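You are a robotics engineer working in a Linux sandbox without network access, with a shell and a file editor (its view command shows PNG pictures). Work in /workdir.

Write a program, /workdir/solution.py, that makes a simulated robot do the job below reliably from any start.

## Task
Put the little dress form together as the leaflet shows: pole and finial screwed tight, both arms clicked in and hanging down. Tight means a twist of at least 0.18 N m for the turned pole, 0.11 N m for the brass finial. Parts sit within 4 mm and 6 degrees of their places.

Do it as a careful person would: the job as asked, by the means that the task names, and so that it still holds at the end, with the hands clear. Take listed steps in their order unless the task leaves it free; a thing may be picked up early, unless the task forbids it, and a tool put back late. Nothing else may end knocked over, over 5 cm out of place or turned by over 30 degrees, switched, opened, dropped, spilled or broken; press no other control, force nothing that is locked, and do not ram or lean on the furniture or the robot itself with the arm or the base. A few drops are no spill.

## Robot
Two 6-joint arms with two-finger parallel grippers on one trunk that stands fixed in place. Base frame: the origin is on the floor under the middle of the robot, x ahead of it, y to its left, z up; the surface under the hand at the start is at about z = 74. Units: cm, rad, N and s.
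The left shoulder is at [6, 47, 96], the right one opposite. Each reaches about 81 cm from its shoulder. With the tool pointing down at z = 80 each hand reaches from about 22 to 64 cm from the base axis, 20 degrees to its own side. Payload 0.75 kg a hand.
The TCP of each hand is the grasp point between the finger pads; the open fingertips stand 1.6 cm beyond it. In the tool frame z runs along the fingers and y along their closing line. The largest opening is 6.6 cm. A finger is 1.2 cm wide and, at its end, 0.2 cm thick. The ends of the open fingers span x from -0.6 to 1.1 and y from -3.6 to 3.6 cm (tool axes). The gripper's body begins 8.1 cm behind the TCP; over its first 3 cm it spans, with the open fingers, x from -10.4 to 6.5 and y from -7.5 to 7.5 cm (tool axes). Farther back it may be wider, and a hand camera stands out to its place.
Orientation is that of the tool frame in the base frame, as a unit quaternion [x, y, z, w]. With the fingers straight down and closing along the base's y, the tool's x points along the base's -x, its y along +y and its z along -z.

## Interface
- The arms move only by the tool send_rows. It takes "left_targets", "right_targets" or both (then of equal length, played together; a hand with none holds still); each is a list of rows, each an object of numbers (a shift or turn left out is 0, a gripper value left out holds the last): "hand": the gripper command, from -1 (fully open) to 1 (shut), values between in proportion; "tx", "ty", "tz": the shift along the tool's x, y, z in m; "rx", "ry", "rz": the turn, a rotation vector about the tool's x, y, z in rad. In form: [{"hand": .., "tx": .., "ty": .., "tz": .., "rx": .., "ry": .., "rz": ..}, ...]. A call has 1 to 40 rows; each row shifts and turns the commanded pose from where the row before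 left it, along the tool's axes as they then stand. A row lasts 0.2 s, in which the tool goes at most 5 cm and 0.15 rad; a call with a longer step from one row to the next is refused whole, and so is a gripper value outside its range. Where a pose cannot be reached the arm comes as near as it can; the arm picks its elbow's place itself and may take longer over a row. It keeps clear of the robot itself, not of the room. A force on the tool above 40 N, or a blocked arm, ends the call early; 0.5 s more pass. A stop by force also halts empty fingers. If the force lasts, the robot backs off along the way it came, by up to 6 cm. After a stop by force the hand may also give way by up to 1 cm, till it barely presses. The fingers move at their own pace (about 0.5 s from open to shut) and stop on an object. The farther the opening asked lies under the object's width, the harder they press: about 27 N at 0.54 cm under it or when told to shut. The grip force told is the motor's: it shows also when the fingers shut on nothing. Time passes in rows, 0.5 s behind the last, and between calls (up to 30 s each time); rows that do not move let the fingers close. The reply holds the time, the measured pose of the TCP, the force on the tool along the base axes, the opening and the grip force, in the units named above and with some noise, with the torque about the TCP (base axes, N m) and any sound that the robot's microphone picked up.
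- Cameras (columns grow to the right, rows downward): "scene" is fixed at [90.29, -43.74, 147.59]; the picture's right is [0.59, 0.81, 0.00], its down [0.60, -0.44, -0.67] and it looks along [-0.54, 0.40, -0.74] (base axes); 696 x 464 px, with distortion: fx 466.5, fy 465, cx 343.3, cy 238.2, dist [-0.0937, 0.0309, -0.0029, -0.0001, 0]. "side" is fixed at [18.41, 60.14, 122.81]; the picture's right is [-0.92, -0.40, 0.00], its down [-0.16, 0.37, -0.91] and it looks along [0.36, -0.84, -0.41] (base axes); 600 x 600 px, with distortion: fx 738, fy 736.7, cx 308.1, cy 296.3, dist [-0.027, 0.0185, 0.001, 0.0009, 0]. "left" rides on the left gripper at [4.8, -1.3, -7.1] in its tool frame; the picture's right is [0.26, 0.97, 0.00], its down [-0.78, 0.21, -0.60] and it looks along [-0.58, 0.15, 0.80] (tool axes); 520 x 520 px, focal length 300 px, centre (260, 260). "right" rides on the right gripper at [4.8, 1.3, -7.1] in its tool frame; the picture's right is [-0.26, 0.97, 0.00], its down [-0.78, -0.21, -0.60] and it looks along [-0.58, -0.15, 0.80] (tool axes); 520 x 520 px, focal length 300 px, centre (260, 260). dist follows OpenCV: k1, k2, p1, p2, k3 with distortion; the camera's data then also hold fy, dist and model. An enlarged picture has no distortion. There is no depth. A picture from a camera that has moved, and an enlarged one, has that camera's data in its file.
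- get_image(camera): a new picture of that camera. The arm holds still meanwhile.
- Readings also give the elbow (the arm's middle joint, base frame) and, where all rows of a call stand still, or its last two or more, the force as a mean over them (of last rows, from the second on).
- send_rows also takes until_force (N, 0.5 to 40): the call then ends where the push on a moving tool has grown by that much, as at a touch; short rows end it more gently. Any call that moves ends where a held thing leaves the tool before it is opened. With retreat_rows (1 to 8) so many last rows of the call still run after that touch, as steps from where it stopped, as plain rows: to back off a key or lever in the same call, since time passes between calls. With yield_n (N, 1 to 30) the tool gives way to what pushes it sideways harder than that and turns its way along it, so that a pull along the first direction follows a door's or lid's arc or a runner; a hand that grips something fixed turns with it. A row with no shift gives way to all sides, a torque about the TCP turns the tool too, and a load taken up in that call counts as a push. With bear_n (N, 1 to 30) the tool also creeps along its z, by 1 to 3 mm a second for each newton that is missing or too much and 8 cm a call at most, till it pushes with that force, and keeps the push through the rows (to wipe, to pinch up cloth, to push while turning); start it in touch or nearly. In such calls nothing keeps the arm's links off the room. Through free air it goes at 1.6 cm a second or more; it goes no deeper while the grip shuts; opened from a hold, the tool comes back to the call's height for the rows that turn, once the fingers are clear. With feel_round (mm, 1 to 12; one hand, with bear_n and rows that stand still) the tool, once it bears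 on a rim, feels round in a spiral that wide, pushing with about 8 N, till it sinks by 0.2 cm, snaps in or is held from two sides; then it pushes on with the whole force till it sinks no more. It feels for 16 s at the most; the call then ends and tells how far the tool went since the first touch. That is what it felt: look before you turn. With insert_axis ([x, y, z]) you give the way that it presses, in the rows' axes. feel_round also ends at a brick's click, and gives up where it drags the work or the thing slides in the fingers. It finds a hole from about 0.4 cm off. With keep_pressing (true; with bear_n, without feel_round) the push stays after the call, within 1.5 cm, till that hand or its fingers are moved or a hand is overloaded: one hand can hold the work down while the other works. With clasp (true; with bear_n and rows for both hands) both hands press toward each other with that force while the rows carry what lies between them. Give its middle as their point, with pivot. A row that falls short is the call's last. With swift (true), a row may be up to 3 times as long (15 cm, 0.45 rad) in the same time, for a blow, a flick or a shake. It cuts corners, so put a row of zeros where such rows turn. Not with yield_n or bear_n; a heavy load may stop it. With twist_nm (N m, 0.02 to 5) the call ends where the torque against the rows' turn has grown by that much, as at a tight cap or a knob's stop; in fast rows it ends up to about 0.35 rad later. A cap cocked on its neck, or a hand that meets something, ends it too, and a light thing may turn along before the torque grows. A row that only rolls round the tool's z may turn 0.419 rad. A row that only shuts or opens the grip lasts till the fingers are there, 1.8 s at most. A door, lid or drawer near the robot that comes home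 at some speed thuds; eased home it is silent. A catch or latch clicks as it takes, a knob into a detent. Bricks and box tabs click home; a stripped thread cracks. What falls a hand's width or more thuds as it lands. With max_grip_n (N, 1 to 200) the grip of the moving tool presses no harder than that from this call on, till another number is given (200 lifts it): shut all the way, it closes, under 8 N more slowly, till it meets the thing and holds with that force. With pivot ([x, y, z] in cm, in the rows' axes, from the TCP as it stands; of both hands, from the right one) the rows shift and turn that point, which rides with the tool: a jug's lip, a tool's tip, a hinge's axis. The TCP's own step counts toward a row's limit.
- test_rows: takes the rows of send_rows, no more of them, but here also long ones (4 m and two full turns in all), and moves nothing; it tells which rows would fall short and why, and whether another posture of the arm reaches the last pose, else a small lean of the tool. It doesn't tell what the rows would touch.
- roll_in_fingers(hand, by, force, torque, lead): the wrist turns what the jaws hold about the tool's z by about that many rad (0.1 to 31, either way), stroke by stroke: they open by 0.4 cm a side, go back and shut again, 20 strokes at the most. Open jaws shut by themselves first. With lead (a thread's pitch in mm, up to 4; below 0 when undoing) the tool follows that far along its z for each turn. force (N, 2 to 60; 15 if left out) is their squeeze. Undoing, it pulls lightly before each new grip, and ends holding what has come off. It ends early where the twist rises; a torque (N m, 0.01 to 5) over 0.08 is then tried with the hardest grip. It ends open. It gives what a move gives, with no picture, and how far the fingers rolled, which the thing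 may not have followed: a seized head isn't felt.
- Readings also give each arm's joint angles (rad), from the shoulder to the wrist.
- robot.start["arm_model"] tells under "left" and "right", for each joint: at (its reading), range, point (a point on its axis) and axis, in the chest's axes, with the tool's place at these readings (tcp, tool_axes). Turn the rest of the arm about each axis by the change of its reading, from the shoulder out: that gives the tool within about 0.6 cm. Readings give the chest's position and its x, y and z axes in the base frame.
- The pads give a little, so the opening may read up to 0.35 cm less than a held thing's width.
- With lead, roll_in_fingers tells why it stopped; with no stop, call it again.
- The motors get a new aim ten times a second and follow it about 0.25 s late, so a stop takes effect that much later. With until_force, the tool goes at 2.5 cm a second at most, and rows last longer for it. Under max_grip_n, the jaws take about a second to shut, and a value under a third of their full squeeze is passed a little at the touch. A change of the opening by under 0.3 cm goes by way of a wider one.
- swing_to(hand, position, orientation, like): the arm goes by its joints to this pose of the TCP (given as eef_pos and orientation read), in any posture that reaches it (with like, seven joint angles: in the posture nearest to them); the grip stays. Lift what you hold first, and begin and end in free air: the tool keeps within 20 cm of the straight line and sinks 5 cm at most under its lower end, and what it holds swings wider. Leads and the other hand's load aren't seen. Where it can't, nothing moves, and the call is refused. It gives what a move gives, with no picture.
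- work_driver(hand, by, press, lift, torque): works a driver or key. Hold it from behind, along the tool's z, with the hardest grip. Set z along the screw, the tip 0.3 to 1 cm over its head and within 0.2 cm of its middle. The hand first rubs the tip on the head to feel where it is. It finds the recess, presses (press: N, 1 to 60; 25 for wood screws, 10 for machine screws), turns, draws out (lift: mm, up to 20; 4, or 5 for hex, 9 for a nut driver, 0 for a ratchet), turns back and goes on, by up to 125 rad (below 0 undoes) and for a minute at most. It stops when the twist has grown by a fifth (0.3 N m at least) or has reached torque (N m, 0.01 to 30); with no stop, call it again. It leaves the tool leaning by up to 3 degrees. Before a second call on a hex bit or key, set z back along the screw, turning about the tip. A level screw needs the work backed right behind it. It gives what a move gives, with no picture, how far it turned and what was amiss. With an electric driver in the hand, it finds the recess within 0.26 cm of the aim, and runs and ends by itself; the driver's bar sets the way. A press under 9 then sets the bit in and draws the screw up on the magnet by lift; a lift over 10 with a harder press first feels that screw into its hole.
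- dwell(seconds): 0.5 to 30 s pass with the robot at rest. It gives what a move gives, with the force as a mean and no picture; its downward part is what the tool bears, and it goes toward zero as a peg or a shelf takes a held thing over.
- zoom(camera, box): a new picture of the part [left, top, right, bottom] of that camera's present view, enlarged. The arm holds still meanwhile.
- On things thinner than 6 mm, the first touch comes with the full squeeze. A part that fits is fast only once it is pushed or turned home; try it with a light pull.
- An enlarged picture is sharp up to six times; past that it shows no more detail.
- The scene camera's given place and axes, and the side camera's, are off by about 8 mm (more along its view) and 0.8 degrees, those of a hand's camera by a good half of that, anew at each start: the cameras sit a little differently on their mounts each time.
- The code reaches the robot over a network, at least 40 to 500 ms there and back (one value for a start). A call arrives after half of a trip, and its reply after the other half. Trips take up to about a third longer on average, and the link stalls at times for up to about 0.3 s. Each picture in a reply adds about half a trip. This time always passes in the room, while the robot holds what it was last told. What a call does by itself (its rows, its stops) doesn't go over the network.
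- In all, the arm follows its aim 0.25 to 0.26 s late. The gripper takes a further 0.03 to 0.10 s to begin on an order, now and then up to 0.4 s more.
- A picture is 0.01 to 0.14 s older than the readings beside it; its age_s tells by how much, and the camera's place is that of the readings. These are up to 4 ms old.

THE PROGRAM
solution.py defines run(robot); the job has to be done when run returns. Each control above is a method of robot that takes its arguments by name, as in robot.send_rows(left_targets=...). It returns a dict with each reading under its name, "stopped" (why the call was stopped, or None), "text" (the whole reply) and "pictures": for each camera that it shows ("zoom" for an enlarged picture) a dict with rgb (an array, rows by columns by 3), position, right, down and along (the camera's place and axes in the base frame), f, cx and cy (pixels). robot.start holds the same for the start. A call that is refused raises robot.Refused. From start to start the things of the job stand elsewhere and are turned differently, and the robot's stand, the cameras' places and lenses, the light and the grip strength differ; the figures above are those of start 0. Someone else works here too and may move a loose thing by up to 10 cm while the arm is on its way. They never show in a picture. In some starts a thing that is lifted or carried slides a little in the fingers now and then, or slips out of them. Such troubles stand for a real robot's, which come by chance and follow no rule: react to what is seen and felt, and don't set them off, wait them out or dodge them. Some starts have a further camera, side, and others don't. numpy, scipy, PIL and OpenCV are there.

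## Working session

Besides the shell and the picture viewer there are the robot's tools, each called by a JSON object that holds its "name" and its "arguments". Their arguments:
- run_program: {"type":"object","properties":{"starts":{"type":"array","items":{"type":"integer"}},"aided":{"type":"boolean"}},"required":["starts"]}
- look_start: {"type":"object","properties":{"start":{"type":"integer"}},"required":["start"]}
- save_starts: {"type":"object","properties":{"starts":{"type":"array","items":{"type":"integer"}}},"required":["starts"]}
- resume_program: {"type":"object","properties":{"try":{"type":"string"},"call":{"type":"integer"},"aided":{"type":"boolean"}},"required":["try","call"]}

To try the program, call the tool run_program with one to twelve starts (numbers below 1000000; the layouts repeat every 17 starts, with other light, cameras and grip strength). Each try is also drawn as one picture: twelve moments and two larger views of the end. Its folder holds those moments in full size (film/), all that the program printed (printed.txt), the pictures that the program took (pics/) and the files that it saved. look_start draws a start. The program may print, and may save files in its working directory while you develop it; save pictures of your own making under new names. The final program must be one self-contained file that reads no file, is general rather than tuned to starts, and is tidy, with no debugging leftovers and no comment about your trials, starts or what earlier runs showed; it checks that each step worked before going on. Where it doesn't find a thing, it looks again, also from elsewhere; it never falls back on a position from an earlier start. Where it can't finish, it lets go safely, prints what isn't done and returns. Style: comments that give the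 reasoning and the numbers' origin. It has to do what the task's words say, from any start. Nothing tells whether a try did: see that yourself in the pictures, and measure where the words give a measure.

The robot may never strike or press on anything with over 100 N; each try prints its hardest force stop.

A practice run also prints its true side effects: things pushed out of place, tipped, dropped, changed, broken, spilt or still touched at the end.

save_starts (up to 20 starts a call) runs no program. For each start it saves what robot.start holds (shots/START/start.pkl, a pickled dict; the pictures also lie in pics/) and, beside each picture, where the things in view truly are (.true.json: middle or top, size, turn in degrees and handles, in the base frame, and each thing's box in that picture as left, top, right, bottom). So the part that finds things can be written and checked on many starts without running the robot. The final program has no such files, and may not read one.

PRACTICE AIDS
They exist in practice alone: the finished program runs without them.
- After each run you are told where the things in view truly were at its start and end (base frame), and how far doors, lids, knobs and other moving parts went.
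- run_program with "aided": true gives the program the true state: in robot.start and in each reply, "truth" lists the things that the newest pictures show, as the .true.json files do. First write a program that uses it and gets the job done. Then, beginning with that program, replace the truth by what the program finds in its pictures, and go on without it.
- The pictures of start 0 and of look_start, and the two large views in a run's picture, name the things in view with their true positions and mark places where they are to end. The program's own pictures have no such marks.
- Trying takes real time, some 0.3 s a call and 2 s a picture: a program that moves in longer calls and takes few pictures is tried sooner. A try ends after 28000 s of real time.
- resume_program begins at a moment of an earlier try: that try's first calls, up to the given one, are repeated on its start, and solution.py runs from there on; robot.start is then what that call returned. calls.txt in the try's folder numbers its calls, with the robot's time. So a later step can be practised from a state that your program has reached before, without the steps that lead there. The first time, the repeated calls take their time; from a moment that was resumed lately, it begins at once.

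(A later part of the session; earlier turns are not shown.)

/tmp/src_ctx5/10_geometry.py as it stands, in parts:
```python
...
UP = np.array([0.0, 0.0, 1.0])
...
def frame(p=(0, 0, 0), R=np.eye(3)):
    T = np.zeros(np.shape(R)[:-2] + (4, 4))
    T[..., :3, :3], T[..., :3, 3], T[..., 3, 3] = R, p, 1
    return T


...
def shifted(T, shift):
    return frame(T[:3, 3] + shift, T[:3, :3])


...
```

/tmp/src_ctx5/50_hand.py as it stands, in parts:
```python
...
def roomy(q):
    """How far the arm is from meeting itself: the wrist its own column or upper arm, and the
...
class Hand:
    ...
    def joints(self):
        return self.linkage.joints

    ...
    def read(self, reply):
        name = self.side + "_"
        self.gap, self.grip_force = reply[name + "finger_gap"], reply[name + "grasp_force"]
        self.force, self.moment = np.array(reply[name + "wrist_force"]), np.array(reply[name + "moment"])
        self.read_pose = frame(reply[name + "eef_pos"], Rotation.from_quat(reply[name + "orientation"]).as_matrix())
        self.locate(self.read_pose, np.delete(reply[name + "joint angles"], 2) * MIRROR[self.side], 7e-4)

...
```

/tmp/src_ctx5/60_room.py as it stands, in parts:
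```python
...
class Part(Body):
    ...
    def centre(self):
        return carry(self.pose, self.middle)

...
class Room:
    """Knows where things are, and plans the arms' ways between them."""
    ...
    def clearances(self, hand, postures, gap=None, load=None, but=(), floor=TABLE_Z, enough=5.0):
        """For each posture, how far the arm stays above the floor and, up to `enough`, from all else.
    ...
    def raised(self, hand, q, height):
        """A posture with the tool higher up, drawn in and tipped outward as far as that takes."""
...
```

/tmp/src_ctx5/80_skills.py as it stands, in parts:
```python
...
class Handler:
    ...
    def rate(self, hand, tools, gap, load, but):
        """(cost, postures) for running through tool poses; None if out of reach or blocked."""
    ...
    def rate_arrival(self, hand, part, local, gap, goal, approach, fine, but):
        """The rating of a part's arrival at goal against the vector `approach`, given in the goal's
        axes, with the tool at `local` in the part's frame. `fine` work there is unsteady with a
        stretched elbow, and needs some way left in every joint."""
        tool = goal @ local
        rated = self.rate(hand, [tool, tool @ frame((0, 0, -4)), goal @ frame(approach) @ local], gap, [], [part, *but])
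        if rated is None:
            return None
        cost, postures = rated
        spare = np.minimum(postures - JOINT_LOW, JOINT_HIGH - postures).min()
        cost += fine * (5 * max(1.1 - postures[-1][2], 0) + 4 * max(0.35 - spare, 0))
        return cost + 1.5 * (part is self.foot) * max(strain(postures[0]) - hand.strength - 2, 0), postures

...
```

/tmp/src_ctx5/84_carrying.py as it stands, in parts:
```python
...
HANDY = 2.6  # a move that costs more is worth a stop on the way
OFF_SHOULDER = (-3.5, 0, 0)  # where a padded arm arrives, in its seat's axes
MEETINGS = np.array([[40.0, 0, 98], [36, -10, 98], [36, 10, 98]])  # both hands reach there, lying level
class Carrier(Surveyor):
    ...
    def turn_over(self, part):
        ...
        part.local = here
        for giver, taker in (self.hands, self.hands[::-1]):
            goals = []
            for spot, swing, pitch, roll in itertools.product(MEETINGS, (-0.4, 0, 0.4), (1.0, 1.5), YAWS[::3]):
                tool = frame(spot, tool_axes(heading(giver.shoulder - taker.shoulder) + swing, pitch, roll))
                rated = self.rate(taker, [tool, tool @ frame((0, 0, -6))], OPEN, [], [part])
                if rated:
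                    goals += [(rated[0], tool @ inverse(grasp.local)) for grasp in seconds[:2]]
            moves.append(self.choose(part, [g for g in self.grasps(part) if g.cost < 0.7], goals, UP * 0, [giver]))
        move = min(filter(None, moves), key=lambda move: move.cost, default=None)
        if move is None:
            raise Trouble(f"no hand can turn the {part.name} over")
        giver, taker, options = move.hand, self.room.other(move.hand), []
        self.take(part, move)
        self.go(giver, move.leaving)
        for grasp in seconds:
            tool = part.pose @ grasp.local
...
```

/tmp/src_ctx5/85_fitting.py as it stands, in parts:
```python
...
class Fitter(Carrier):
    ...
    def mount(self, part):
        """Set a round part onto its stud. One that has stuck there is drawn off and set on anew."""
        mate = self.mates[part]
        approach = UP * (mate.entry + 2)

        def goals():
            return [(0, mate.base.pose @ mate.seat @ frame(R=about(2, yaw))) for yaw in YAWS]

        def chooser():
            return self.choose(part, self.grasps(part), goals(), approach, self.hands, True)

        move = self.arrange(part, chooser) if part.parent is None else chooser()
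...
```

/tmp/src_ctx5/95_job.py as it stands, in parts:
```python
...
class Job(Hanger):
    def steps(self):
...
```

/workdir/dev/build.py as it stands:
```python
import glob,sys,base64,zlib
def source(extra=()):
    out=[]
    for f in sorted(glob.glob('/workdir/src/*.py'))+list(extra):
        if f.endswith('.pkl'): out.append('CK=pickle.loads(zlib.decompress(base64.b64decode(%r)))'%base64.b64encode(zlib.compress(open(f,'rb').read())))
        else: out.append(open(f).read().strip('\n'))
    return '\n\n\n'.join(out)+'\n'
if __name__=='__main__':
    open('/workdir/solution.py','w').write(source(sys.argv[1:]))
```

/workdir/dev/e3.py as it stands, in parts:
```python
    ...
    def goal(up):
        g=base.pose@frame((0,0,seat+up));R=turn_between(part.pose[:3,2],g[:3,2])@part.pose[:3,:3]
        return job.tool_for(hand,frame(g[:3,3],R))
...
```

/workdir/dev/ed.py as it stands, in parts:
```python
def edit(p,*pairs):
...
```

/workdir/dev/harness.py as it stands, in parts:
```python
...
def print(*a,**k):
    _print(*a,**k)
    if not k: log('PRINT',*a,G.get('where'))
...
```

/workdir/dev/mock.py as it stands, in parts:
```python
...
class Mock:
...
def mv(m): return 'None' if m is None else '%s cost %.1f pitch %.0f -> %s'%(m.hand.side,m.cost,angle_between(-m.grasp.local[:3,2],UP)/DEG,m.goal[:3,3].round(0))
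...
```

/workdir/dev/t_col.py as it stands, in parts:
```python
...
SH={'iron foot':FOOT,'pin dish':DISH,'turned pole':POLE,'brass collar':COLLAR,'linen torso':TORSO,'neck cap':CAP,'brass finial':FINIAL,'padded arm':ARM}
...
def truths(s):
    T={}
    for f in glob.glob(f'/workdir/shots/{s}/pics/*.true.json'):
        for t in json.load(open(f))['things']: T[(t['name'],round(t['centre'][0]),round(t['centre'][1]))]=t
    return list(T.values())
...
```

```bash
cd /workdir && cat > /tmp/dbg11.py <<'EOF'
import sys
sys.argv=['x']
src=open('/workdir/dev/mock.py').read().split("if __name__=='__main__':\n  for st")[0]
exec(src)
st='11'
r=Mock(pickle.load(open(f'/workdir/shots/{st}/start.pkl','rb')));r.T=truths(st)
if len([t for t in r.T if t['name'] in SH])<9: r.T=truths(int(st)+17)
job=r.job=Job(r)
_sh=Carrier.shift
def sh(s,p,m):
    print('SHIFT',p.name,p.centre.round(1),mv(m),'\n take',m.taking[0].round(2),'\n leave',m.leaving[0].round(2),m.leaving[-1].round(2));return _sh(s,p,m)
Carrier.shift=sh
_pl=Room.plan
def pl(s,hand,goal,gap=None,margin=2.5):
    try: return _pl(s,hand,goal,gap,margin)
    except Trouble:
        print('FAIL',hand.side,hand.joints.round(2),goal.round(2),s.clearances(hand,[hand.joints,goal],hand.gap,floor=s.floor),roomy(hand.joints),roomy(goal))
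        print([None if s.raised(hand,q,h) is None else s.raised(hand,q,h).round(2) for q in (hand.joints,goal) for h in (4,9,15)])
        raise
Room.plan=pl
np.set_printoptions(precision=2,suppress=True,linewidth=200)
for name,step in job.steps()[:2]:
    try: step()
    except Trouble as e: print('TROUBLE',e)
for p in job.parts: print(p.name,p.centre.round(1))
EOF
OMP_NUM_THREADS=1 python3 /tmp/dbg11.py
```

```text
    plan_work ('left', array([35., 14., 74.]), ['neck cap']) cpu 0.0
SHIFT neck cap [35.2 13.  74.5] left cost 0.8 pitch 0 -> [50. 27. 74.] 
 take [-0.86  0.65  1.67  0.    0.82 -0.09] 
 leave [-0.43  0.74  1.49 -0.    0.91  0.1 ] [-0.43  0.68  1.49 -0.    0.98  0.1 ]
    shift ('neck cap', 'left cost 0.8 pitch 0 -> [50. 27. 74.]') cpu 0.2
    arrange ('padded arm', 'right cost 1.2 pitch 100 -> [ 38.  10. 100.]') cpu 0.0
SHIFT padded arm [48.8  4.5 74.9] left cost 3.8 pitch 111 -> [38. -2. 75.] 
 take [-0.91  1.01  1.    0.51  0.96  2.5 ] 
 leave [-0.81  0.79  1.46 -0.49  0.54 -1.5 ] [-0.86  0.83  1.38 -0.43  0.56 -1.61]
FAIL left [-0.91  0.96  1.    0.49  1.01  2.53] [-0.86  0.83  1.38 -0.43  0.56 -1.61] [[-0.04 -2.95]
 [ 2.67  1.45]] 7.637381936445911 9.99302305288836
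[array([-0.91,  0.89,  0.98,  0.47,  1.08,  2.57]), array([-0.91,  0.84,  0.92,  0.45,  1.19,  2.63]), array([-0.91,  0.81,  0.78,  0.42,  1.35,  2.71]), array([-0.86,  0.75,  1.38, -0.38,  0.64, -1.67]), array([-0.86,  0.66,  1.35, -0.33,  0.74, -1.73]), array([-0.86,  0.58,  1.27, -0.29,  0.89, -1.8 ])]
FAIL left [-0.91  0.96  1.    0.49  1.01  2.53] [-0.86  0.83  1.38 -0.43  0.56 -1.61] [[-0.04 -2.95]
 [ 2.67  1.45]] 7.637381936445911 9.99302305288836
[array([-0.91,  0.89,  0.98,  0.47,  1.08,  2.57]), array([-0.91,  0.84,  0.92,  0.45,  1.19,  2.63]), array([-0.91,  0.81,  0.78,  0.42,  1.35,  2.71]), array([-0.86,  0.75,  1.38, -0.38,  0.64, -1.67]), array([-0.86,  0.66,  1.35, -0.33,  0.74, -1.73]), array([-0.86,  0.58,  1.27, -0.29,  0.89, -1.8 ])]
TROUBLE no free way for the left arm
iron foot [37.2 26.3 76. ]
pin dish [59.3 25.5 74.6]
turned pole [50.2 12.7 80.3]
brass collar [31.5  1.7 74.7]
linen torso [30.1 -6.8 85. ]
neck cap [50.  27.  74.5]
brass finial [60.7  5.4 75.8]
padded arm [50.9 -9.5 74.9]
padded arm [48.8  4.5 77.8]
```

```bash
cd /workdir && cat > /tmp/fix4.py <<'EOF'
exec(open('/workdir/dev/ed.py').read())
edit('src/80_skills.py',
 (('        """The rating of a part\'s arrival at goal against','        if rated is None:\n            return None\n        cost, postures'),
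  '''        """The rating of a part's arrival at goal from `approach` cm off, with the tool at `local` in
        the part's frame. It comes from above, but a padded arm goes into its shoulder peg first.
        Such `fine` work is unsteady with a stretched elbow, and needs some way left in every joint."""
        tool, off = goal @ local, -goal[:3, 0] if fine and part in self.arms else UP
        rated = self.rate(hand, [tool, tool @ frame((0, 0, -4)), shifted(tool, off * approach)], gap, [], [part, *but])
'''))
edit('src/84_carrying.py',
 ("OFF_SHOULDER = (-3.5, 0, 0)  # where a padded arm arrives, in its seat's axes","OFF_TABLE, OFF_SHOULDER = 3, 3.5  # how far off its place a carried part arrives"),
 ("UP * 3","OFF_TABLE"),("goals, UP * 0, [giver]","goals, 0, [giver]"))
edit('src/85_fitting.py',("approach = UP * (mate.entry + 2)","approach = mate.entry + 2"))
EOF
python3 /tmp/fix4.py && grep -n "approach\|OFF_TABLE\|OFF_SHOULDER" src/*.py | cut -c1-170; A="11 5 9" B="12 14 15" bash /tmp/mall.sh
```

```text
src/80_skills.py:125:    def rate_arrival(self, hand, part, local, gap, goal, approach, fine, but):
src/80_skills.py:126:        """The rating of a part's arrival at goal from `approach` cm off, with the tool at `local` in
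src/80_skills.py:130:        rated = self.rate(hand, [tool, tool @ frame((0, 0, -4)), shifted(tool, off * approach)], gap, [], [part, *but])
src/80_skills.py:138:    def deliver(self, hand, goals, approach, fine=False, but=()):
src/80_skills.py:142:            rated = self.rate_arrival(hand, part, inverse(part.local), min(hand.gap + 2.2, OPEN), goal, approach, fine, but)
src/80_skills.py:149:    def choose(self, part, grasps, goals, approach, hands, fine=False, but=()):
src/80_skills.py:177:                exact[leave_key] = self.rate_arrival(hand, part, grasp.local, grasp.gap, goal, approach, fine, but)
src/84_carrying.py:5:OFF_TABLE, OFF_SHOULDER = 3, 3.5  # how far off its place a carried part arrives
src/84_carrying.py:45:        self.put_down(part, self.deliver(move.hand, [(0, move.goal)], OFF_TABLE))
src/84_carrying.py:55:                move = self.choose(part, grasps, places, OFF_TABLE, [hand])
src/84_carrying.py:74:        self.put_down(part, self.deliver(hand, places, OFF_TABLE))
src/84_carrying.py:182:        return self.choose(arm, grasps, goals, OFF_SHOULDER, [self.helper], True, self.stack())
src/84_carrying.py:206:                self.foot, self.grasps(self.foot), goals, OFF_TABLE, self.hands)))
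src/85_fitting.py:69:        approach = mate.entry + 2
src/85_fitting.py:75:            return self.choose(part, self.grasps(part), goals(), approach, self.hands, True)
src/85_fitting.py:83:            self.go(hand, self.deliver(hand, goals(), approach, True).leaving)
src/89_hanging.py:104:            onward = self.deliver(hand, goals, OFF_SHOULDER, True, self.stack())

S 11;  L, [35., 14., 74.], [cap]; shift cap L 0.8 p0; arm R 1.2 p100; shift arm L 3.7 p111; arm R 0.7 p90; foot L 0.0 p0; shift foot L 0.0 p0; dish L 0.4 p0; pole L 0.0 p0; collar L 1.9 p40; arm R 1.2 p100; arm R 0.7 p90; torso L 0.1 p10; cap L 0.4 p10; finial L 1.1 p30; arm R 1.2 p100; arm R 0.7 p90; end t 875 calls 373 pics 111 cpu 23;
S 5;  L, [32., 13., 74.], [dish]; shift dish L 0.7 p0; arm R 1.5 p100; shift arm R 1.3 p100; arm R 0.9 p90; foot L 1.4 p10; shift foot L 1.4 p10; dish L 0.3 p0; pole L 0.0 p0; collar L 0.5 p10; arm R 0.9 p90; arm R 1.5 p100; torso L 0.1 p20; cap L 0.6 p20; finial L 1.0 p20; arm R 0.9 p90; arm R 1.5 p100; end t 912 calls 378 pics 113 cpu 31;
S 9;  L, [38., 16., 74.], [cap]; shift cap L 0.6 p0; arm R 1.2 p100; shift arm R 2.6 p121; arm R 0.7 p90; foot L 1.0 p10; shift foot L 1.0 p10; dish L 0.3 p0; pole L 1.2 p40; collar L 0.1 p0; arm R 0.7 p90; arm R 1.2 p100; torso L 0.1 p20; cap L 0.5 p10; finial L 1.0 p30; arm R 0.7 p90; arm R 1.2 p100; end t 895 calls 380 pics 114 cpu 22;
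S 12;  L, [33., 12., 74.], [collar]; shift collar L 0.6 p0; shift arm R 0.7 p100; arm R 0.8 p90; shift arm R 2.7 p111; arm R 0.7 p90; foot L 0.0 p0; shift foot L 0.0 p0; dish L 0.3 p0; pole L 0.0 p0; collar L 0.0 p0; arm R 0.7 p90; arm R 0.8 p90; torso L 0.2 p20; cap L 0.6 p20; finial L 0.5 p10; arm R 0.7 p90; arm R 0.8 p90; end t 867 calls 391 pics 119 cpu 27;
S 14;  L, [37., 16., 74.], []; arm R 0.9 p90; shift arm L 2.5 p110; arm R 0.8 p90; foot L 0.0 p0; shift foot L 0.0 p0; dish L 0.3 p0; pole L 0.4 p10; collar L 0.1 p0; arm R 0.8 p90; arm R 0.9 p90; torso L 0.2 p40; cap L 1.2 p20; shift finial R 2.0 p20; finial L 0.6 p10; arm R 0.8 p90; arm R 0.9 p90; end t 888 calls 376 pics 114 cpu 25;
S 15;  L, [35., 15., 74.], []; arm R 0.8 p90; shift arm R 1.2 p90; arm R 0.8 p90; foot R 1.3 p30; shift foot R 1.3 p30; dish L 1.0 p20; pole R 1.7 p40; collar L 0.2 p0; arm R 0.8 p90; arm R 0.8 p90; torso R 1.5 p70; cap L 0.3 p0; finial L 1.0 p30; arm R 0.8 p90; arm R 0.8 p90; end t 856 calls 357 pics 107 cpu 16;
```

```bash
cd /workdir && python3 dev/build.py dev/harness.py && python3 -c "import ast;ast.parse(open('solution.py').read())"
```

```text
(no output)
```

{"name": "run_program", "arguments": {"starts": [52,54,57,58,62,63], "aided": true}}

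```text
start 52: the program ran to its end; ended at 1646 s after 1029 calls; force stops 0; side effects: none; picture: runs/039_start52/film.png
truly, at the start (base frame, cm): iron foot middle [40.9, 10.0, 76.0], turned -91.0 degrees; pin dish middle [41.6, -3.6, 74.7], turned -158.0 degrees; brass collar middle [60.5, -17.9, 74.7], turned -62.0 degrees; linen torso middle [32.4, -19.4, 85.0], turned -102.0 degrees; neck cap middle [54.2, -0.9, 74.5], turned -90.0 degrees; padded arm middle [48.5, -24.2, 74.9], turned -17.0 degrees; padded arm middle [46.9, -13.2, 74.9], turned -175.0 degrees; turned pole middle [50.8, 6.1, 80.3], turned -72.0 degrees; brass finial middle [37.5, -28.6, 75.8], turned 99.0 degrees; satin ribbon reel middle [52.0, -54.2, 77.1], turned 155.0 degrees; satin ribbon reel middle [52.0, -58.6, 77.1], turned 155.0 degrees; satin ribbon reel middle [62.0, -54.2, 77.1], turned 155.0 degrees; satin ribbon reel middle [52.0, -63.0, 77.1], turned 154.0 degrees; satin ribbon reel middle [62.0, -58.6, 77.1], turned 155.0 degrees; reel rest middle [52.0, -63.0, 75.0], turned -90.0 degrees; full bobbin middle [50.5, 19.7, 74.6], turned -90.0 degrees
truly, at the end (base frame, cm): iron foot middle [34.3, 14.6, 76.0], turned -109.0 degrees; pin dish middle [34.2, 14.6, 76.9], turned -160.0 degrees; brass collar middle [34.2, 14.6, 83.7], turned -98.0 degrees; linen torso middle [34.3, 14.7, 95.3], turned 30.0 degrees; neck cap middle [34.2, 14.6, 104.9], turned 44.0 degrees; padded arm middle [39.4, 17.7, 93.5], turned 120.0 degrees; padded arm middle [29.1, 11.8, 93.5], turned -60.0 degrees; turned pole middle [34.3, 14.6, 82.9], turned -100.0 degrees; brass finial middle [34.3, 14.6, 107.2], turned -128.0 degrees; full bobbin middle [50.5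, 40.9, 74.6], turned -90.0 degrees; full bobbin middle [50.5, 35.6, 74.6], turned -90.0 degrees; full bobbin middle [50.5, 30.3, 74.6], turned -90.0 degrees; satin ribbon reel middle [52.0, -54.2, 77.1], turned 155.0 degrees; cotton reel middle [56.5, 40.9, 76.2], turned -90.0 degrees; cotton reel middle [56.5, 35.6, 76.2], turned -90.0 degrees; full bobbin middle [50.5, 25.0, 74.6], turned -90.0 degrees
Step 8, the first padded arm: send_rows was refused: row 1 steps farther than a row can; nothing moved.
Step 8, the first padded arm: the padded arm does not click in.
Step 8, the first padded arm: the padded arm does not click in.
The dress form is together.

start 54: the program ran to its end; ended at 1295 s after 769 calls; force stops 0; side effects: df arm left is still touched; picture: runs/039_start54/film.png
truly, at the start (base frame, cm): iron foot middle [38.4, 17.1, 76.0], turned 107.0 degrees; pin dish middle [31.9, -0.9, 74.7], turned 126.0 degrees; brass collar middle [39.4, -3.9, 74.7], turned 83.0 degrees; linen torso middle [29.4, -18.7, 85.0], turned -91.0 degrees; neck cap middle [52.0, 1.5, 74.5], turned 96.0 degrees; padded arm middle [44.6, -19.6, 74.9], turned -2.0 degrees; padded arm middle [49.3, -12.1, 74.9], turned -174.0 degrees; turned pole middle [58.4, -0.7, 80.3], turned -78.0 degrees; brass finial middle [61.7, -19.9, 75.8], turned 77.0 degrees; full bobbin middle [50.5, 24.7, 74.6], turned -90.0 degrees; full bobbin middle [50.5, 30.0, 74.6], turned -90.0 degrees; cotton reel middle [56.5, 24.7, 76.2], turned -90.0 degrees; full bobbin middle [50.5, 35.3, 74.6], turned -90.0 degrees; cotton reel middle [56.5, 30.0, 76.2], turned -90.0 degrees; cotton reel middle [56.5, 35.3, 76.2], turned -90.0 degrees; full bobbin middle [50.5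, 40.6, 74.6], turned -90.0 degrees
truly, at the end (base frame, cm): iron foot middle [35.3, 12.2, 76.0], turned -32.0 degrees; pin dish middle [35.3, 12.2, 76.9], turned 3.0 degrees; linen torso middle [35.3, 12.3, 95.3], turned -31.0 degrees; neck cap middle [35.3, 12.3, 104.9], turned 140.0 degrees; padded arm middle [36.5, -38.6, 111.4], turned -39.0 degrees; padded arm middle [49.3, -12.1, 74.9], turned -174.0 degrees; turned pole middle [35.3, 12.2, 82.9], turned 173.0 degrees; brass finial middle [35.3, 12.3, 107.2], turned 133.0 degrees; full bobbin middle [50.5, 40.6, 74.6], turned -90.0 degrees; full bobbin middle [50.5, 35.3, 74.6], turned -90.0 degrees; full bobbin middle [50.5, 45.9, 74.6], turned -90.0 degrees; satin ribbon reel middle [52.0, -49.2, 77.1], turned 155.0 degrees; full bobbin middle [50.5, 30.0, 74.6], turned -90.0 degrees; cotton reel middle [56.5, 40.6, 76.2], turned -90.0 degrees; cotton reel middle [56.5, 35.3, 76.2], turned -90.0 degrees; satin ribbon reel middle [52.0, -53.6, 77.1], turned 155.0 degrees
Step 7, the finial, screwed tight: the brass finial is not where it was.
Step 8, the first padded arm: swing_to was refused: it found no way there; nothing moved.
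Step 8, the first padded arm: the padded arm does not click in.
Step 8, the first padded arm: swing_to was refused: it found no way there; nothing moved.
Step 8, the first padded arm: swing_to was refused: it found no way there; nothing moved.
Step 8, the first padded arm: swing_to was refused: it found no way there; nothing moved.
While letting go: swing_to was refused: it found no way there; nothing moved.
Not done: 8, the first padded arm; 8, the second padded arm; a last look

start 57: the program ran to its end; ended at 1287 s after 780 calls; force stops 0; side effects: df arm left is still touched; picture: runs/039_start57/film.png
truly, at the start (base frame, cm): iron foot middle [42.4, 3.8, 76.0], turned -92.0 degrees; pin dish middle [48.9, 19.3, 74.7], turned -108.0 degrees; brass collar middle [44.9, -20.1, 74.7], turned 2.0 degrees; linen torso middle [35.0, -9.7, 84.9], turned -95.0 degrees; neck cap middle [36.6, 14.5, 74.5], turned -73.0 degrees; padded arm middle [50.3, -11.9, 74.9], turned 3.0 degrees; padded arm middle [49.1, -6.1, 74.9], turned -180.0 degrees; turned pole middle [55.3, 5.5, 80.3], turned -65.0 degrees; brass finial middle [61.3, 15.3, 75.8], turned -29.0 degrees; full bobbin middle [50.5, 29.7, 74.6], turned -90.0 degrees; cotton reel middle [56.5, 29.7, 76.2], turned -90.0 degrees; full bobbin middle [50.5, 35.0, 74.6], turned -90.0 degrees; cotton reel middle [56.5, 35.0, 76.2], turned -90.0 degrees; full bobbin middle [50.5, 40.3, 74.6], turned -90.0 degrees
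truly, at the end (base frame, cm): iron foot middle [35.0, 13.8, 76.0], turned -161.0 degrees; pin dish middle [35.0, 13.7, 76.9], turned 163.0 degrees; linen torso middle [35.0, 13.8, 95.3], turned -75.0 degrees; neck cap middle [35.0, 13.8, 104.9], turned -72.0 degrees; padded arm middle [37.0, -38.2, 111.5], turned -50.0 degrees; padded arm middle [56.1, -17.3, 74.9], turned -171.0 degrees; turned pole middle [35.0, 13.8, 82.9], turned -131.0 degrees; brass finial middle [35.0, 13.8, 107.2], turned -107.0 degrees; satin ribbon reel middle [52.0, -44.2, 77.1], turned 155.0 degrees; satin ribbon reel middle [52.0, -48.6, 77.1], turned 155.0 degrees; full bobbin middle [50.5, 40.3, 74.6], turned -90.0 degrees; full bobbin middle [50.5, 35.0, 74.6], turned -90.0 degrees; full bobbin middle [50.5, 45.6, 74.6], turned -90.0 degrees; full bobbin middle [50.5, 29.7, 74.6], turned -90.0 degrees; satin ribbon reel middle [52.0, -53.0, 77.1], turned 154.0 degrees; cotton reel middle [56.5, 40.3, 76.2], turned -90.0 degrees
Step 7, the finial, screwed tight: the left hand has no room to turn.
Step 8, the first padded arm: swing_to was refused: it found no way there; nothing moved.
Step 8, the first padded arm: the right arm does not reach there.
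Step 8, the first padded arm: the right arm cannot set the padded arm down as it holds it.
Step 8, the first padded arm: the right arm cannot set the padded arm down as it holds it.
Step 8, the first padded arm: the right arm cannot set the padded arm down as it holds it.
While letting go: the right arm cannot set the padded arm down as it holds it.
Not done: 8, the first padded arm; 8, the second padded arm; a last look

start 58: the program ran to its end; ended at 1634 s after 1133 calls; force stops 0; side effects: none; picture: runs/039_start58/film.png
truly, at the start (base frame, cm): iron foot middle [45.5, -6.8, 76.0], turned -88.0 degrees; pin dish middle [38.5, 6.9, 74.7], turned -9.0 degrees; brass collar middle [30.4, 6.7, 74.7], turned -91.0 degrees; linen torso middle [31.0, -24.0, 85.0], turned -104.0 degrees; neck cap middle [29.4, -11.2, 74.5], turned 77.0 degrees; padded arm middle [49.4, -27.7, 74.9], turned -3.0 degrees; padded arm middle [47.2, -17.5, 74.9], turned -176.0 degrees; turned pole middle [49.6, 7.3, 80.3], turned -58.0 degrees; brass finial middle [62.6, -6.8, 75.8], turned 6.0 degrees; full bobbin middle [50.5, 19.7, 74.6], turned -90.0 degrees; cotton reel middle [56.5, 19.7, 76.2], turned -90.0 degrees; full bobbin middle [50.5, 25.0, 74.6], turned -90.0 degrees; cotton reel middle [56.5, 25.0, 76.2], turned -90.0 degrees; full bobbin middle [50.5, 30.3, 74.6], turned -90.0 degrees; cotton reel middle [56.5, 30.3, 76.2], turned -90.0 degrees; full bobbin middle [50.5, 35.6, 74.6], turned -90.0 degrees
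truly, at the end (base frame, cm): iron foot middle [40.7, 20.1, 76.0], turned -69.0 degrees; pin dish middle [40.7, 20.1, 76.9], turned -52.0 degrees; brass collar middle [40.6, 20.1, 83.7], turned -38.0 degrees; linen torso middle [40.7, 20.0, 95.3], turned -131.0 degrees; neck cap middle [40.7, 20.0, 104.9], turned -11.0 degrees; padded arm middle [44.6, 24.5, 93.5], turned 139.0 degrees; padded arm middle [37.0, 15.3, 93.5], turned -41.0 degrees; turned pole middle [40.7, 20.1, 82.9], turned -129.0 degrees; brass finial middle [40.7, 20.0, 107.2], turned -171.0 degrees; full bobbin middle [50.5, 40.9, 74.6], turned -90.0 degrees; full bobbin middle [50.5, 35.6, 74.6], turned -90.0 degrees; full bobbin middle [50.5, 30.3, 74.6], turned -90.0 degrees; satin ribbon reel middle [52.0, -54.2, 77.1], turned 155.0 degrees; cotton reel middle [56.5, 40.9, 76.2], turned -90.0 degrees; cotton reel middle [56.5, 35.6, 76.2], turned -90.0 degrees; full bobbin middle [50.5, 25.0, 74.6], turned -90.0 degrees
Step 8, the first padded arm: the padded arm does not click in.
Step 8, the first padded arm: send_rows was refused: row 1 steps farther than a row can; nothing moved.
The dress form is together.

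start 62: the program ran to its end; ended at 1302 s after 819 calls; force stops 0; side effects: none; picture: runs/039_start62/film.png
truly, at the start (base frame, cm): iron foot middle [37.2, 26.3, 76.0], turned 17.0 degrees; pin dish middle [59.3, 25.5, 74.7], turned 116.0 degrees; brass collar middle [31.5, 1.7, 74.7], turned -62.0 degrees; linen torso middle [30.0, -6.8, 84.9], turned -97.0 degrees; neck cap middle [35.2, 13.0, 74.5], turned 106.0 degrees; padded arm middle [50.9, -9.5, 74.9], turned -18.0 degrees; padded arm middle [48.8, 4.5, 74.9], turned 157.0 degrees; turned pole middle [50.2, 12.7, 80.3], turned -113.0 degrees; brass finial middle [60.7, 5.4, 75.8], turned 35.0 degrees; full bobbin middle [50.5, 34.7, 74.6], turned -90.0 degrees; full bobbin middle [50.5, 40.0, 74.6], turned -90.0 degrees; cotton reel middle [56.5, 34.7, 76.2], turned -90.0 degrees; cotton reel middle [56.5, 40.0, 76.2], turned -90.0 degrees; full bobbin middle [50.5, 45.3, 74.6], turned -90.0 degrees; cotton reel middle [56.5, 45.3, 76.2], turned -90.0 degrees; full bobbin middle [50.5, 50.6, 74.6], turned -90.0 degrees
truly, at the end (base frame, cm): iron foot middle [34.3, 14.1, 76.0], turned 1.0 degrees; pin dish middle [34.3, 14.1, 76.9], turned 96.0 degrees; brass collar middle [34.3, 14.1, 83.7], turned -64.0 degrees; linen torso middle [34.3, 14.1, 95.3], turned 30.0 degrees; neck cap middle [34.3, 14.1, 104.9], turned -163.0 degrees; padded arm middle [39.5, 17.1, 93.5], turned 120.0 degrees; padded arm middle [29.1, 11.3, 93.5], turned -60.0 degrees; turned pole middle [34.3, 14.1, 82.9], turned -132.0 degrees; brass finial middle [34.3, 14.1, 107.2], turned 90.0 degrees; satin ribbon reel middle [52.0, -39.2, 77.1], turned 155.0 degrees; satin ribbon reel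 middle [52.0, -43.6, 77.1], turned 155.0 degrees; satin ribbon reel middle [52.0, -48.0, 77.1], turned 154.0 degrees; full bobbin middle [50.5, 40.0, 74.6], turned -90.0 degrees; full bobbin middle [50.5, 34.7, 74.6], turned -90.0 degrees; full bobbin middle [50.5, 45.3, 74.6], turned -90.0 degrees; reel rest middle [52.0, -48.0, 75.0], turned -90.0 degrees
Step 6, the neck cap: the neck cap does not go onto the linen torso.
The dress form is together.

start 63: the simulator could not run this start; take another
```

```bash
cd /workdir && for s in 52 54 57 58 62; do echo == $s; grep -h "PRINT\|== STEP\|END" runs/039_start$s/log.txt | cut -c1-220; done
```

```text
== 52
0 == STEP 0 finding the parts t 0 real 0 cpu 0
41 == STEP 1 1, the iron foot t 145.3 real 203 cpu 28
76 == STEP 2 2, the pin dish t 188.9 real 276 cpu 31
117 == STEP 3 3, the pole, screwed tight t 246.0 real 345 cpu 34
204 == STEP 4 4, the collar t 380.1 real 493 cpu 37
263 == STEP 5 5, the torso t 469.7 real 590 cpu 41
320 == STEP 6 6, the neck cap t 554.8 real 688 cpu 45
365 == STEP 7 7, the finial, screwed tight t 632.5 real 778 cpu 48
534 == STEP 8 8, the first padded arm t 938.1 real 1268 cpu 62
590 PRINT Step 8, the first padded arm: send_rows was refused: row 1 steps farther than a row can; nothing moved. ['add_arms', 'hang', 'plug', 'press', 'lean', 'call']
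615 == STEP 8 8, the first padded arm t 1072.0 real 1452 cpu 68
743 PRINT Step 8, the first padded arm: the padded arm does not click in. ['finish', 'work', 'f', 'add_arms', 'hang', 'plug']
768 == STEP 8 8, the first padded arm t 1267.9 real 1778 cpu 83
887 PRINT Step 8, the first padded arm: the padded arm does not click in. ['finish', 'work', 'f', 'add_arms', 'hang', 'plug']
914 == STEP 8 8, the first padded arm t 1455.6 real 2139 cpu 95
967 == STEP 9 8, the second padded arm t 1529.3 real 2296 cpu 99
1020 == STEP 10 a last look t 1613.7 real 2442 cpu 105
1028 PRINT The dress form is together. ['f', 'add_arms', 'hang', 'deliver', 'rate_arrival', 'rate', 'posture']
1028 END t 1646.0 real 2467 cpu 106
== 54
0 == STEP 0 finding the parts t 0 real 0 cpu 0
40 == STEP 1 1, the iron foot t 140.4 real 203 cpu 29
75 == STEP 2 2, the pin dish t 182.8 real 276 cpu 31
115 == STEP 3 3, the pole, screwed tight t 236.9 real 353 cpu 34
211 == STEP 4 4, the collar t 418.0 real 550 cpu 39
265 == STEP 5 5, the torso t 502.8 real 644 cpu 43
331 == STEP 6 6, the neck cap t 594.6 real 761 cpu 48
376 == STEP 7 7, the finial, screwed tight t 670.5 real 855 cpu 51
410 PRINT Step 7, the finial, screwed tight: the brass finial is not where it was. ['work', 'f', 'screw_finial', 'put_on', 'mount', 'take', 'close_on']
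424 == STEP 7 7, the finial, screwed tight t 772.1 real 963 cpu 64
556 == STEP 8 8, the first padded arm t 999.2 real 1344 cpu 69
592 PRINT Step 8, the first padded arm: swing_to was refused: it found no way there; nothing moved. ['f', 'add_arms', 'hang', 'go', 'travel', 'swing', 'call']
615 == STEP 8 8, the first padded arm t 1104.2 real 1487 cpu 74
743 PRINT Step 8, the first padded arm: the padded arm does not click in. ['finish', 'work', 'f', 'add_arms', 'hang', 'plug']
747 PRINT Step 8, the first padded arm: swing_to was refused: it found no way there; nothing moved. ['free_hand', 'put_back', 'put_down', 'go', 'travel', 'swing', 'call']
750 PRINT Step 8, the first padded arm: swing_to was refused: it found no way there; nothing moved. ['free_hand', 'put_back', 'put_down', 'go', 'travel', 'swing', 'call']
753 PRINT Step 8, the first padded arm: swing_to was refused: it found no way there; nothing moved. ['free_hand', 'put_back', 'put_down', 'go', 'travel', 'swing', 'call']
760 PRINT While letting go: swing_to was refused: it found no way there; nothing moved. ['free_hand', 'put_back', 'put_down', 'go', 'travel', 'swing', 'call']
764 PRINT Not done: 8, the first padded arm; 8, the second padded arm; a last look ['free_hand', 'put_back', 'put_down', 'go', 'travel', 'swing', 'call']
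764 END t 1295.3 real 1804 cpu 88
== 57
0 == STEP 0 finding the parts t 0 real 0 cpu 0
41 == STEP 1 1, the iron foot t 148.5 real 216 cpu 33
129 == STEP 2 2, the pin dish t 279.8 real 390 cpu 51
170 == STEP 3 3, the pole, screwed tight t 335.0 real 454 cpu 54
311 == STEP 4 4, the collar t 528.4 real 681 cpu 58
369 == STEP 5 5, the torso t 617.2 real 787 cpu 62
424 == STEP 6 6, the neck cap t 697.0 real 892 cpu 68
467 == STEP 7 7, the finial, screwed tight t 767.9 real 982 cpu 71
526 PRINT Step 7, the finial, screwed tight: the left hand has no room to turn. ['run', 'main', 'finish', 'work', 'f', 'screw_finial', 'screw', 'sweep']
542 == STEP 7 7, the finial, screwed tight t 884.7 real 1130 cpu 76
674 == STEP 8 8, the first padded arm t 1080.8 real 1476 cpu 79
705 PRINT Step 8, the first padded arm: swing_to was refused: it found no way there; nothing moved. ['f', 'add_arms', 'hang', 'go', 'travel', 'swing', 'call']
731 == STEP 8 8, the first padded arm t 1193.7 real 1624 cpu 84
763 PRINT Step 8, the first padded arm: the right arm does not reach there. ['add_arms', 'hang', 'plug', 'glide', 'line', 'posture']
765 PRINT Step 8, the first padded arm: the right arm cannot set the padded arm down as it holds it. ['finish', 'work', 'recover', 'free_hand', 'put_back', 'deliver']
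767 PRINT Step 8, the first padded arm: the right arm cannot set the padded arm down as it holds it. ['finish', 'work', 'recover', 'free_hand', 'put_back', 'deliver']
769 PRINT Step 8, the first padded arm: the right arm cannot set the padded arm down as it holds it. ['finish', 'work', 'recover', 'free_hand', 'put_back', 'deliver']
775 PRINT While letting go: the right arm cannot set the padded arm down as it holds it. ['run', 'main', 'finish', 'give_up', 'free_hand', 'put_back', 'deliver']
779 PRINT Not done: 8, the first padded arm; 8, the second padded arm; a last look ['run', 'main', 'finish', 'give_up', 'free_hand', 'put_back', 'deliver']
779 END t 1286.8 real 1742 cpu 90
== 58
0 == STEP 0 finding the parts t 0 real 0 cpu 0
41 == STEP 1 1, the iron foot t 135.7 real 197 cpu 25
80 == STEP 2 2, the pin dish t 184.2 real 287 cpu 28
124 == STEP 3 3, the pole, screwed tight t 250.1 real 366 cpu 31
223 == STEP 4 4, the collar t 408.7 real 547 cpu 35
278 == STEP 5 5, the torso t 485.1 real 628 cpu 39
334 == STEP 6 6, the neck cap t 563.2 real 720 cpu 44
388 == STEP 7 7, the finial, screwed tight t 641.3 real 819 cpu 46
551 == STEP 8 8, the first padded arm t 918.6 real 1287 cpu 59
709 PRINT Step 8, the first padded arm: the padded arm does not click in. ['finish', 'work', 'f', 'add_arms', 'hang', 'plug']
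734 == STEP 8 8, the first padded arm t 1128.3 real 1648 cpu 71
851 PRINT Step 8, the first padded arm: send_rows was refused: row 1 steps farther than a row can; nothing moved. ['hang', 'plug', 'feed', 'feed', 'send', 'send', 'call']
878 == STEP 8 8, the first padded arm t 1292.6 real 1909 cpu 82
959 == STEP 9 8, the second padded arm t 1404.5 real 2100 cpu 98
1126 == STEP 10 a last look t 1610.6 real 2548 cpu 120
1132 PRINT The dress form is together. ['f', 'add_arms', 'hang', 'deliver', 'rate_arrival', 'rate', 'posture']
1132 END t 1634.2 real 2567 cpu 121
== 62
0 == STEP 0 finding the parts t 0 real 0 cpu 0
46 == STEP 1 1, the iron foot t 158.7 real 218 cpu 28
139 == STEP 2 2, the pin dish t 300.1 real 390 cpu 41
179 == STEP 3 3, the pole, screwed tight t 356.8 real 450 cpu 45
279 == STEP 4 4, the collar t 493.7 real 603 cpu 49
334 == STEP 5 5, the torso t 572.7 real 689 cpu 54
387 == STEP 6 6, the neck cap t 642.4 real 772 cpu 59
473 PRINT Step 6, the neck cap: the neck cap does not go onto the linen torso. ['finish', 'work', 'f', 'put_on', 'mount', 'insert']
498 == STEP 6 6, the neck cap t 795.4 real 961 cpu 65
550 == STEP 7 7, the finial, screwed tight t 869.6 real 1053 cpu 69
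690 == STEP 8 8, the first padded arm t 1104.0 real 1399 cpu 74
756 == STEP 9 8, the second padded arm t 1190.6 real 1530 cpu 79
812 == STEP 10 a last look t 1270.9 real 1654 cpu 84
819 PRINT The dress form is together. ['f', 'add_arms', 'hang', 'deliver', 'rate_arrival', 'rate', 'posture']
819 END t 1301.7 real 1673 cpu 85
```

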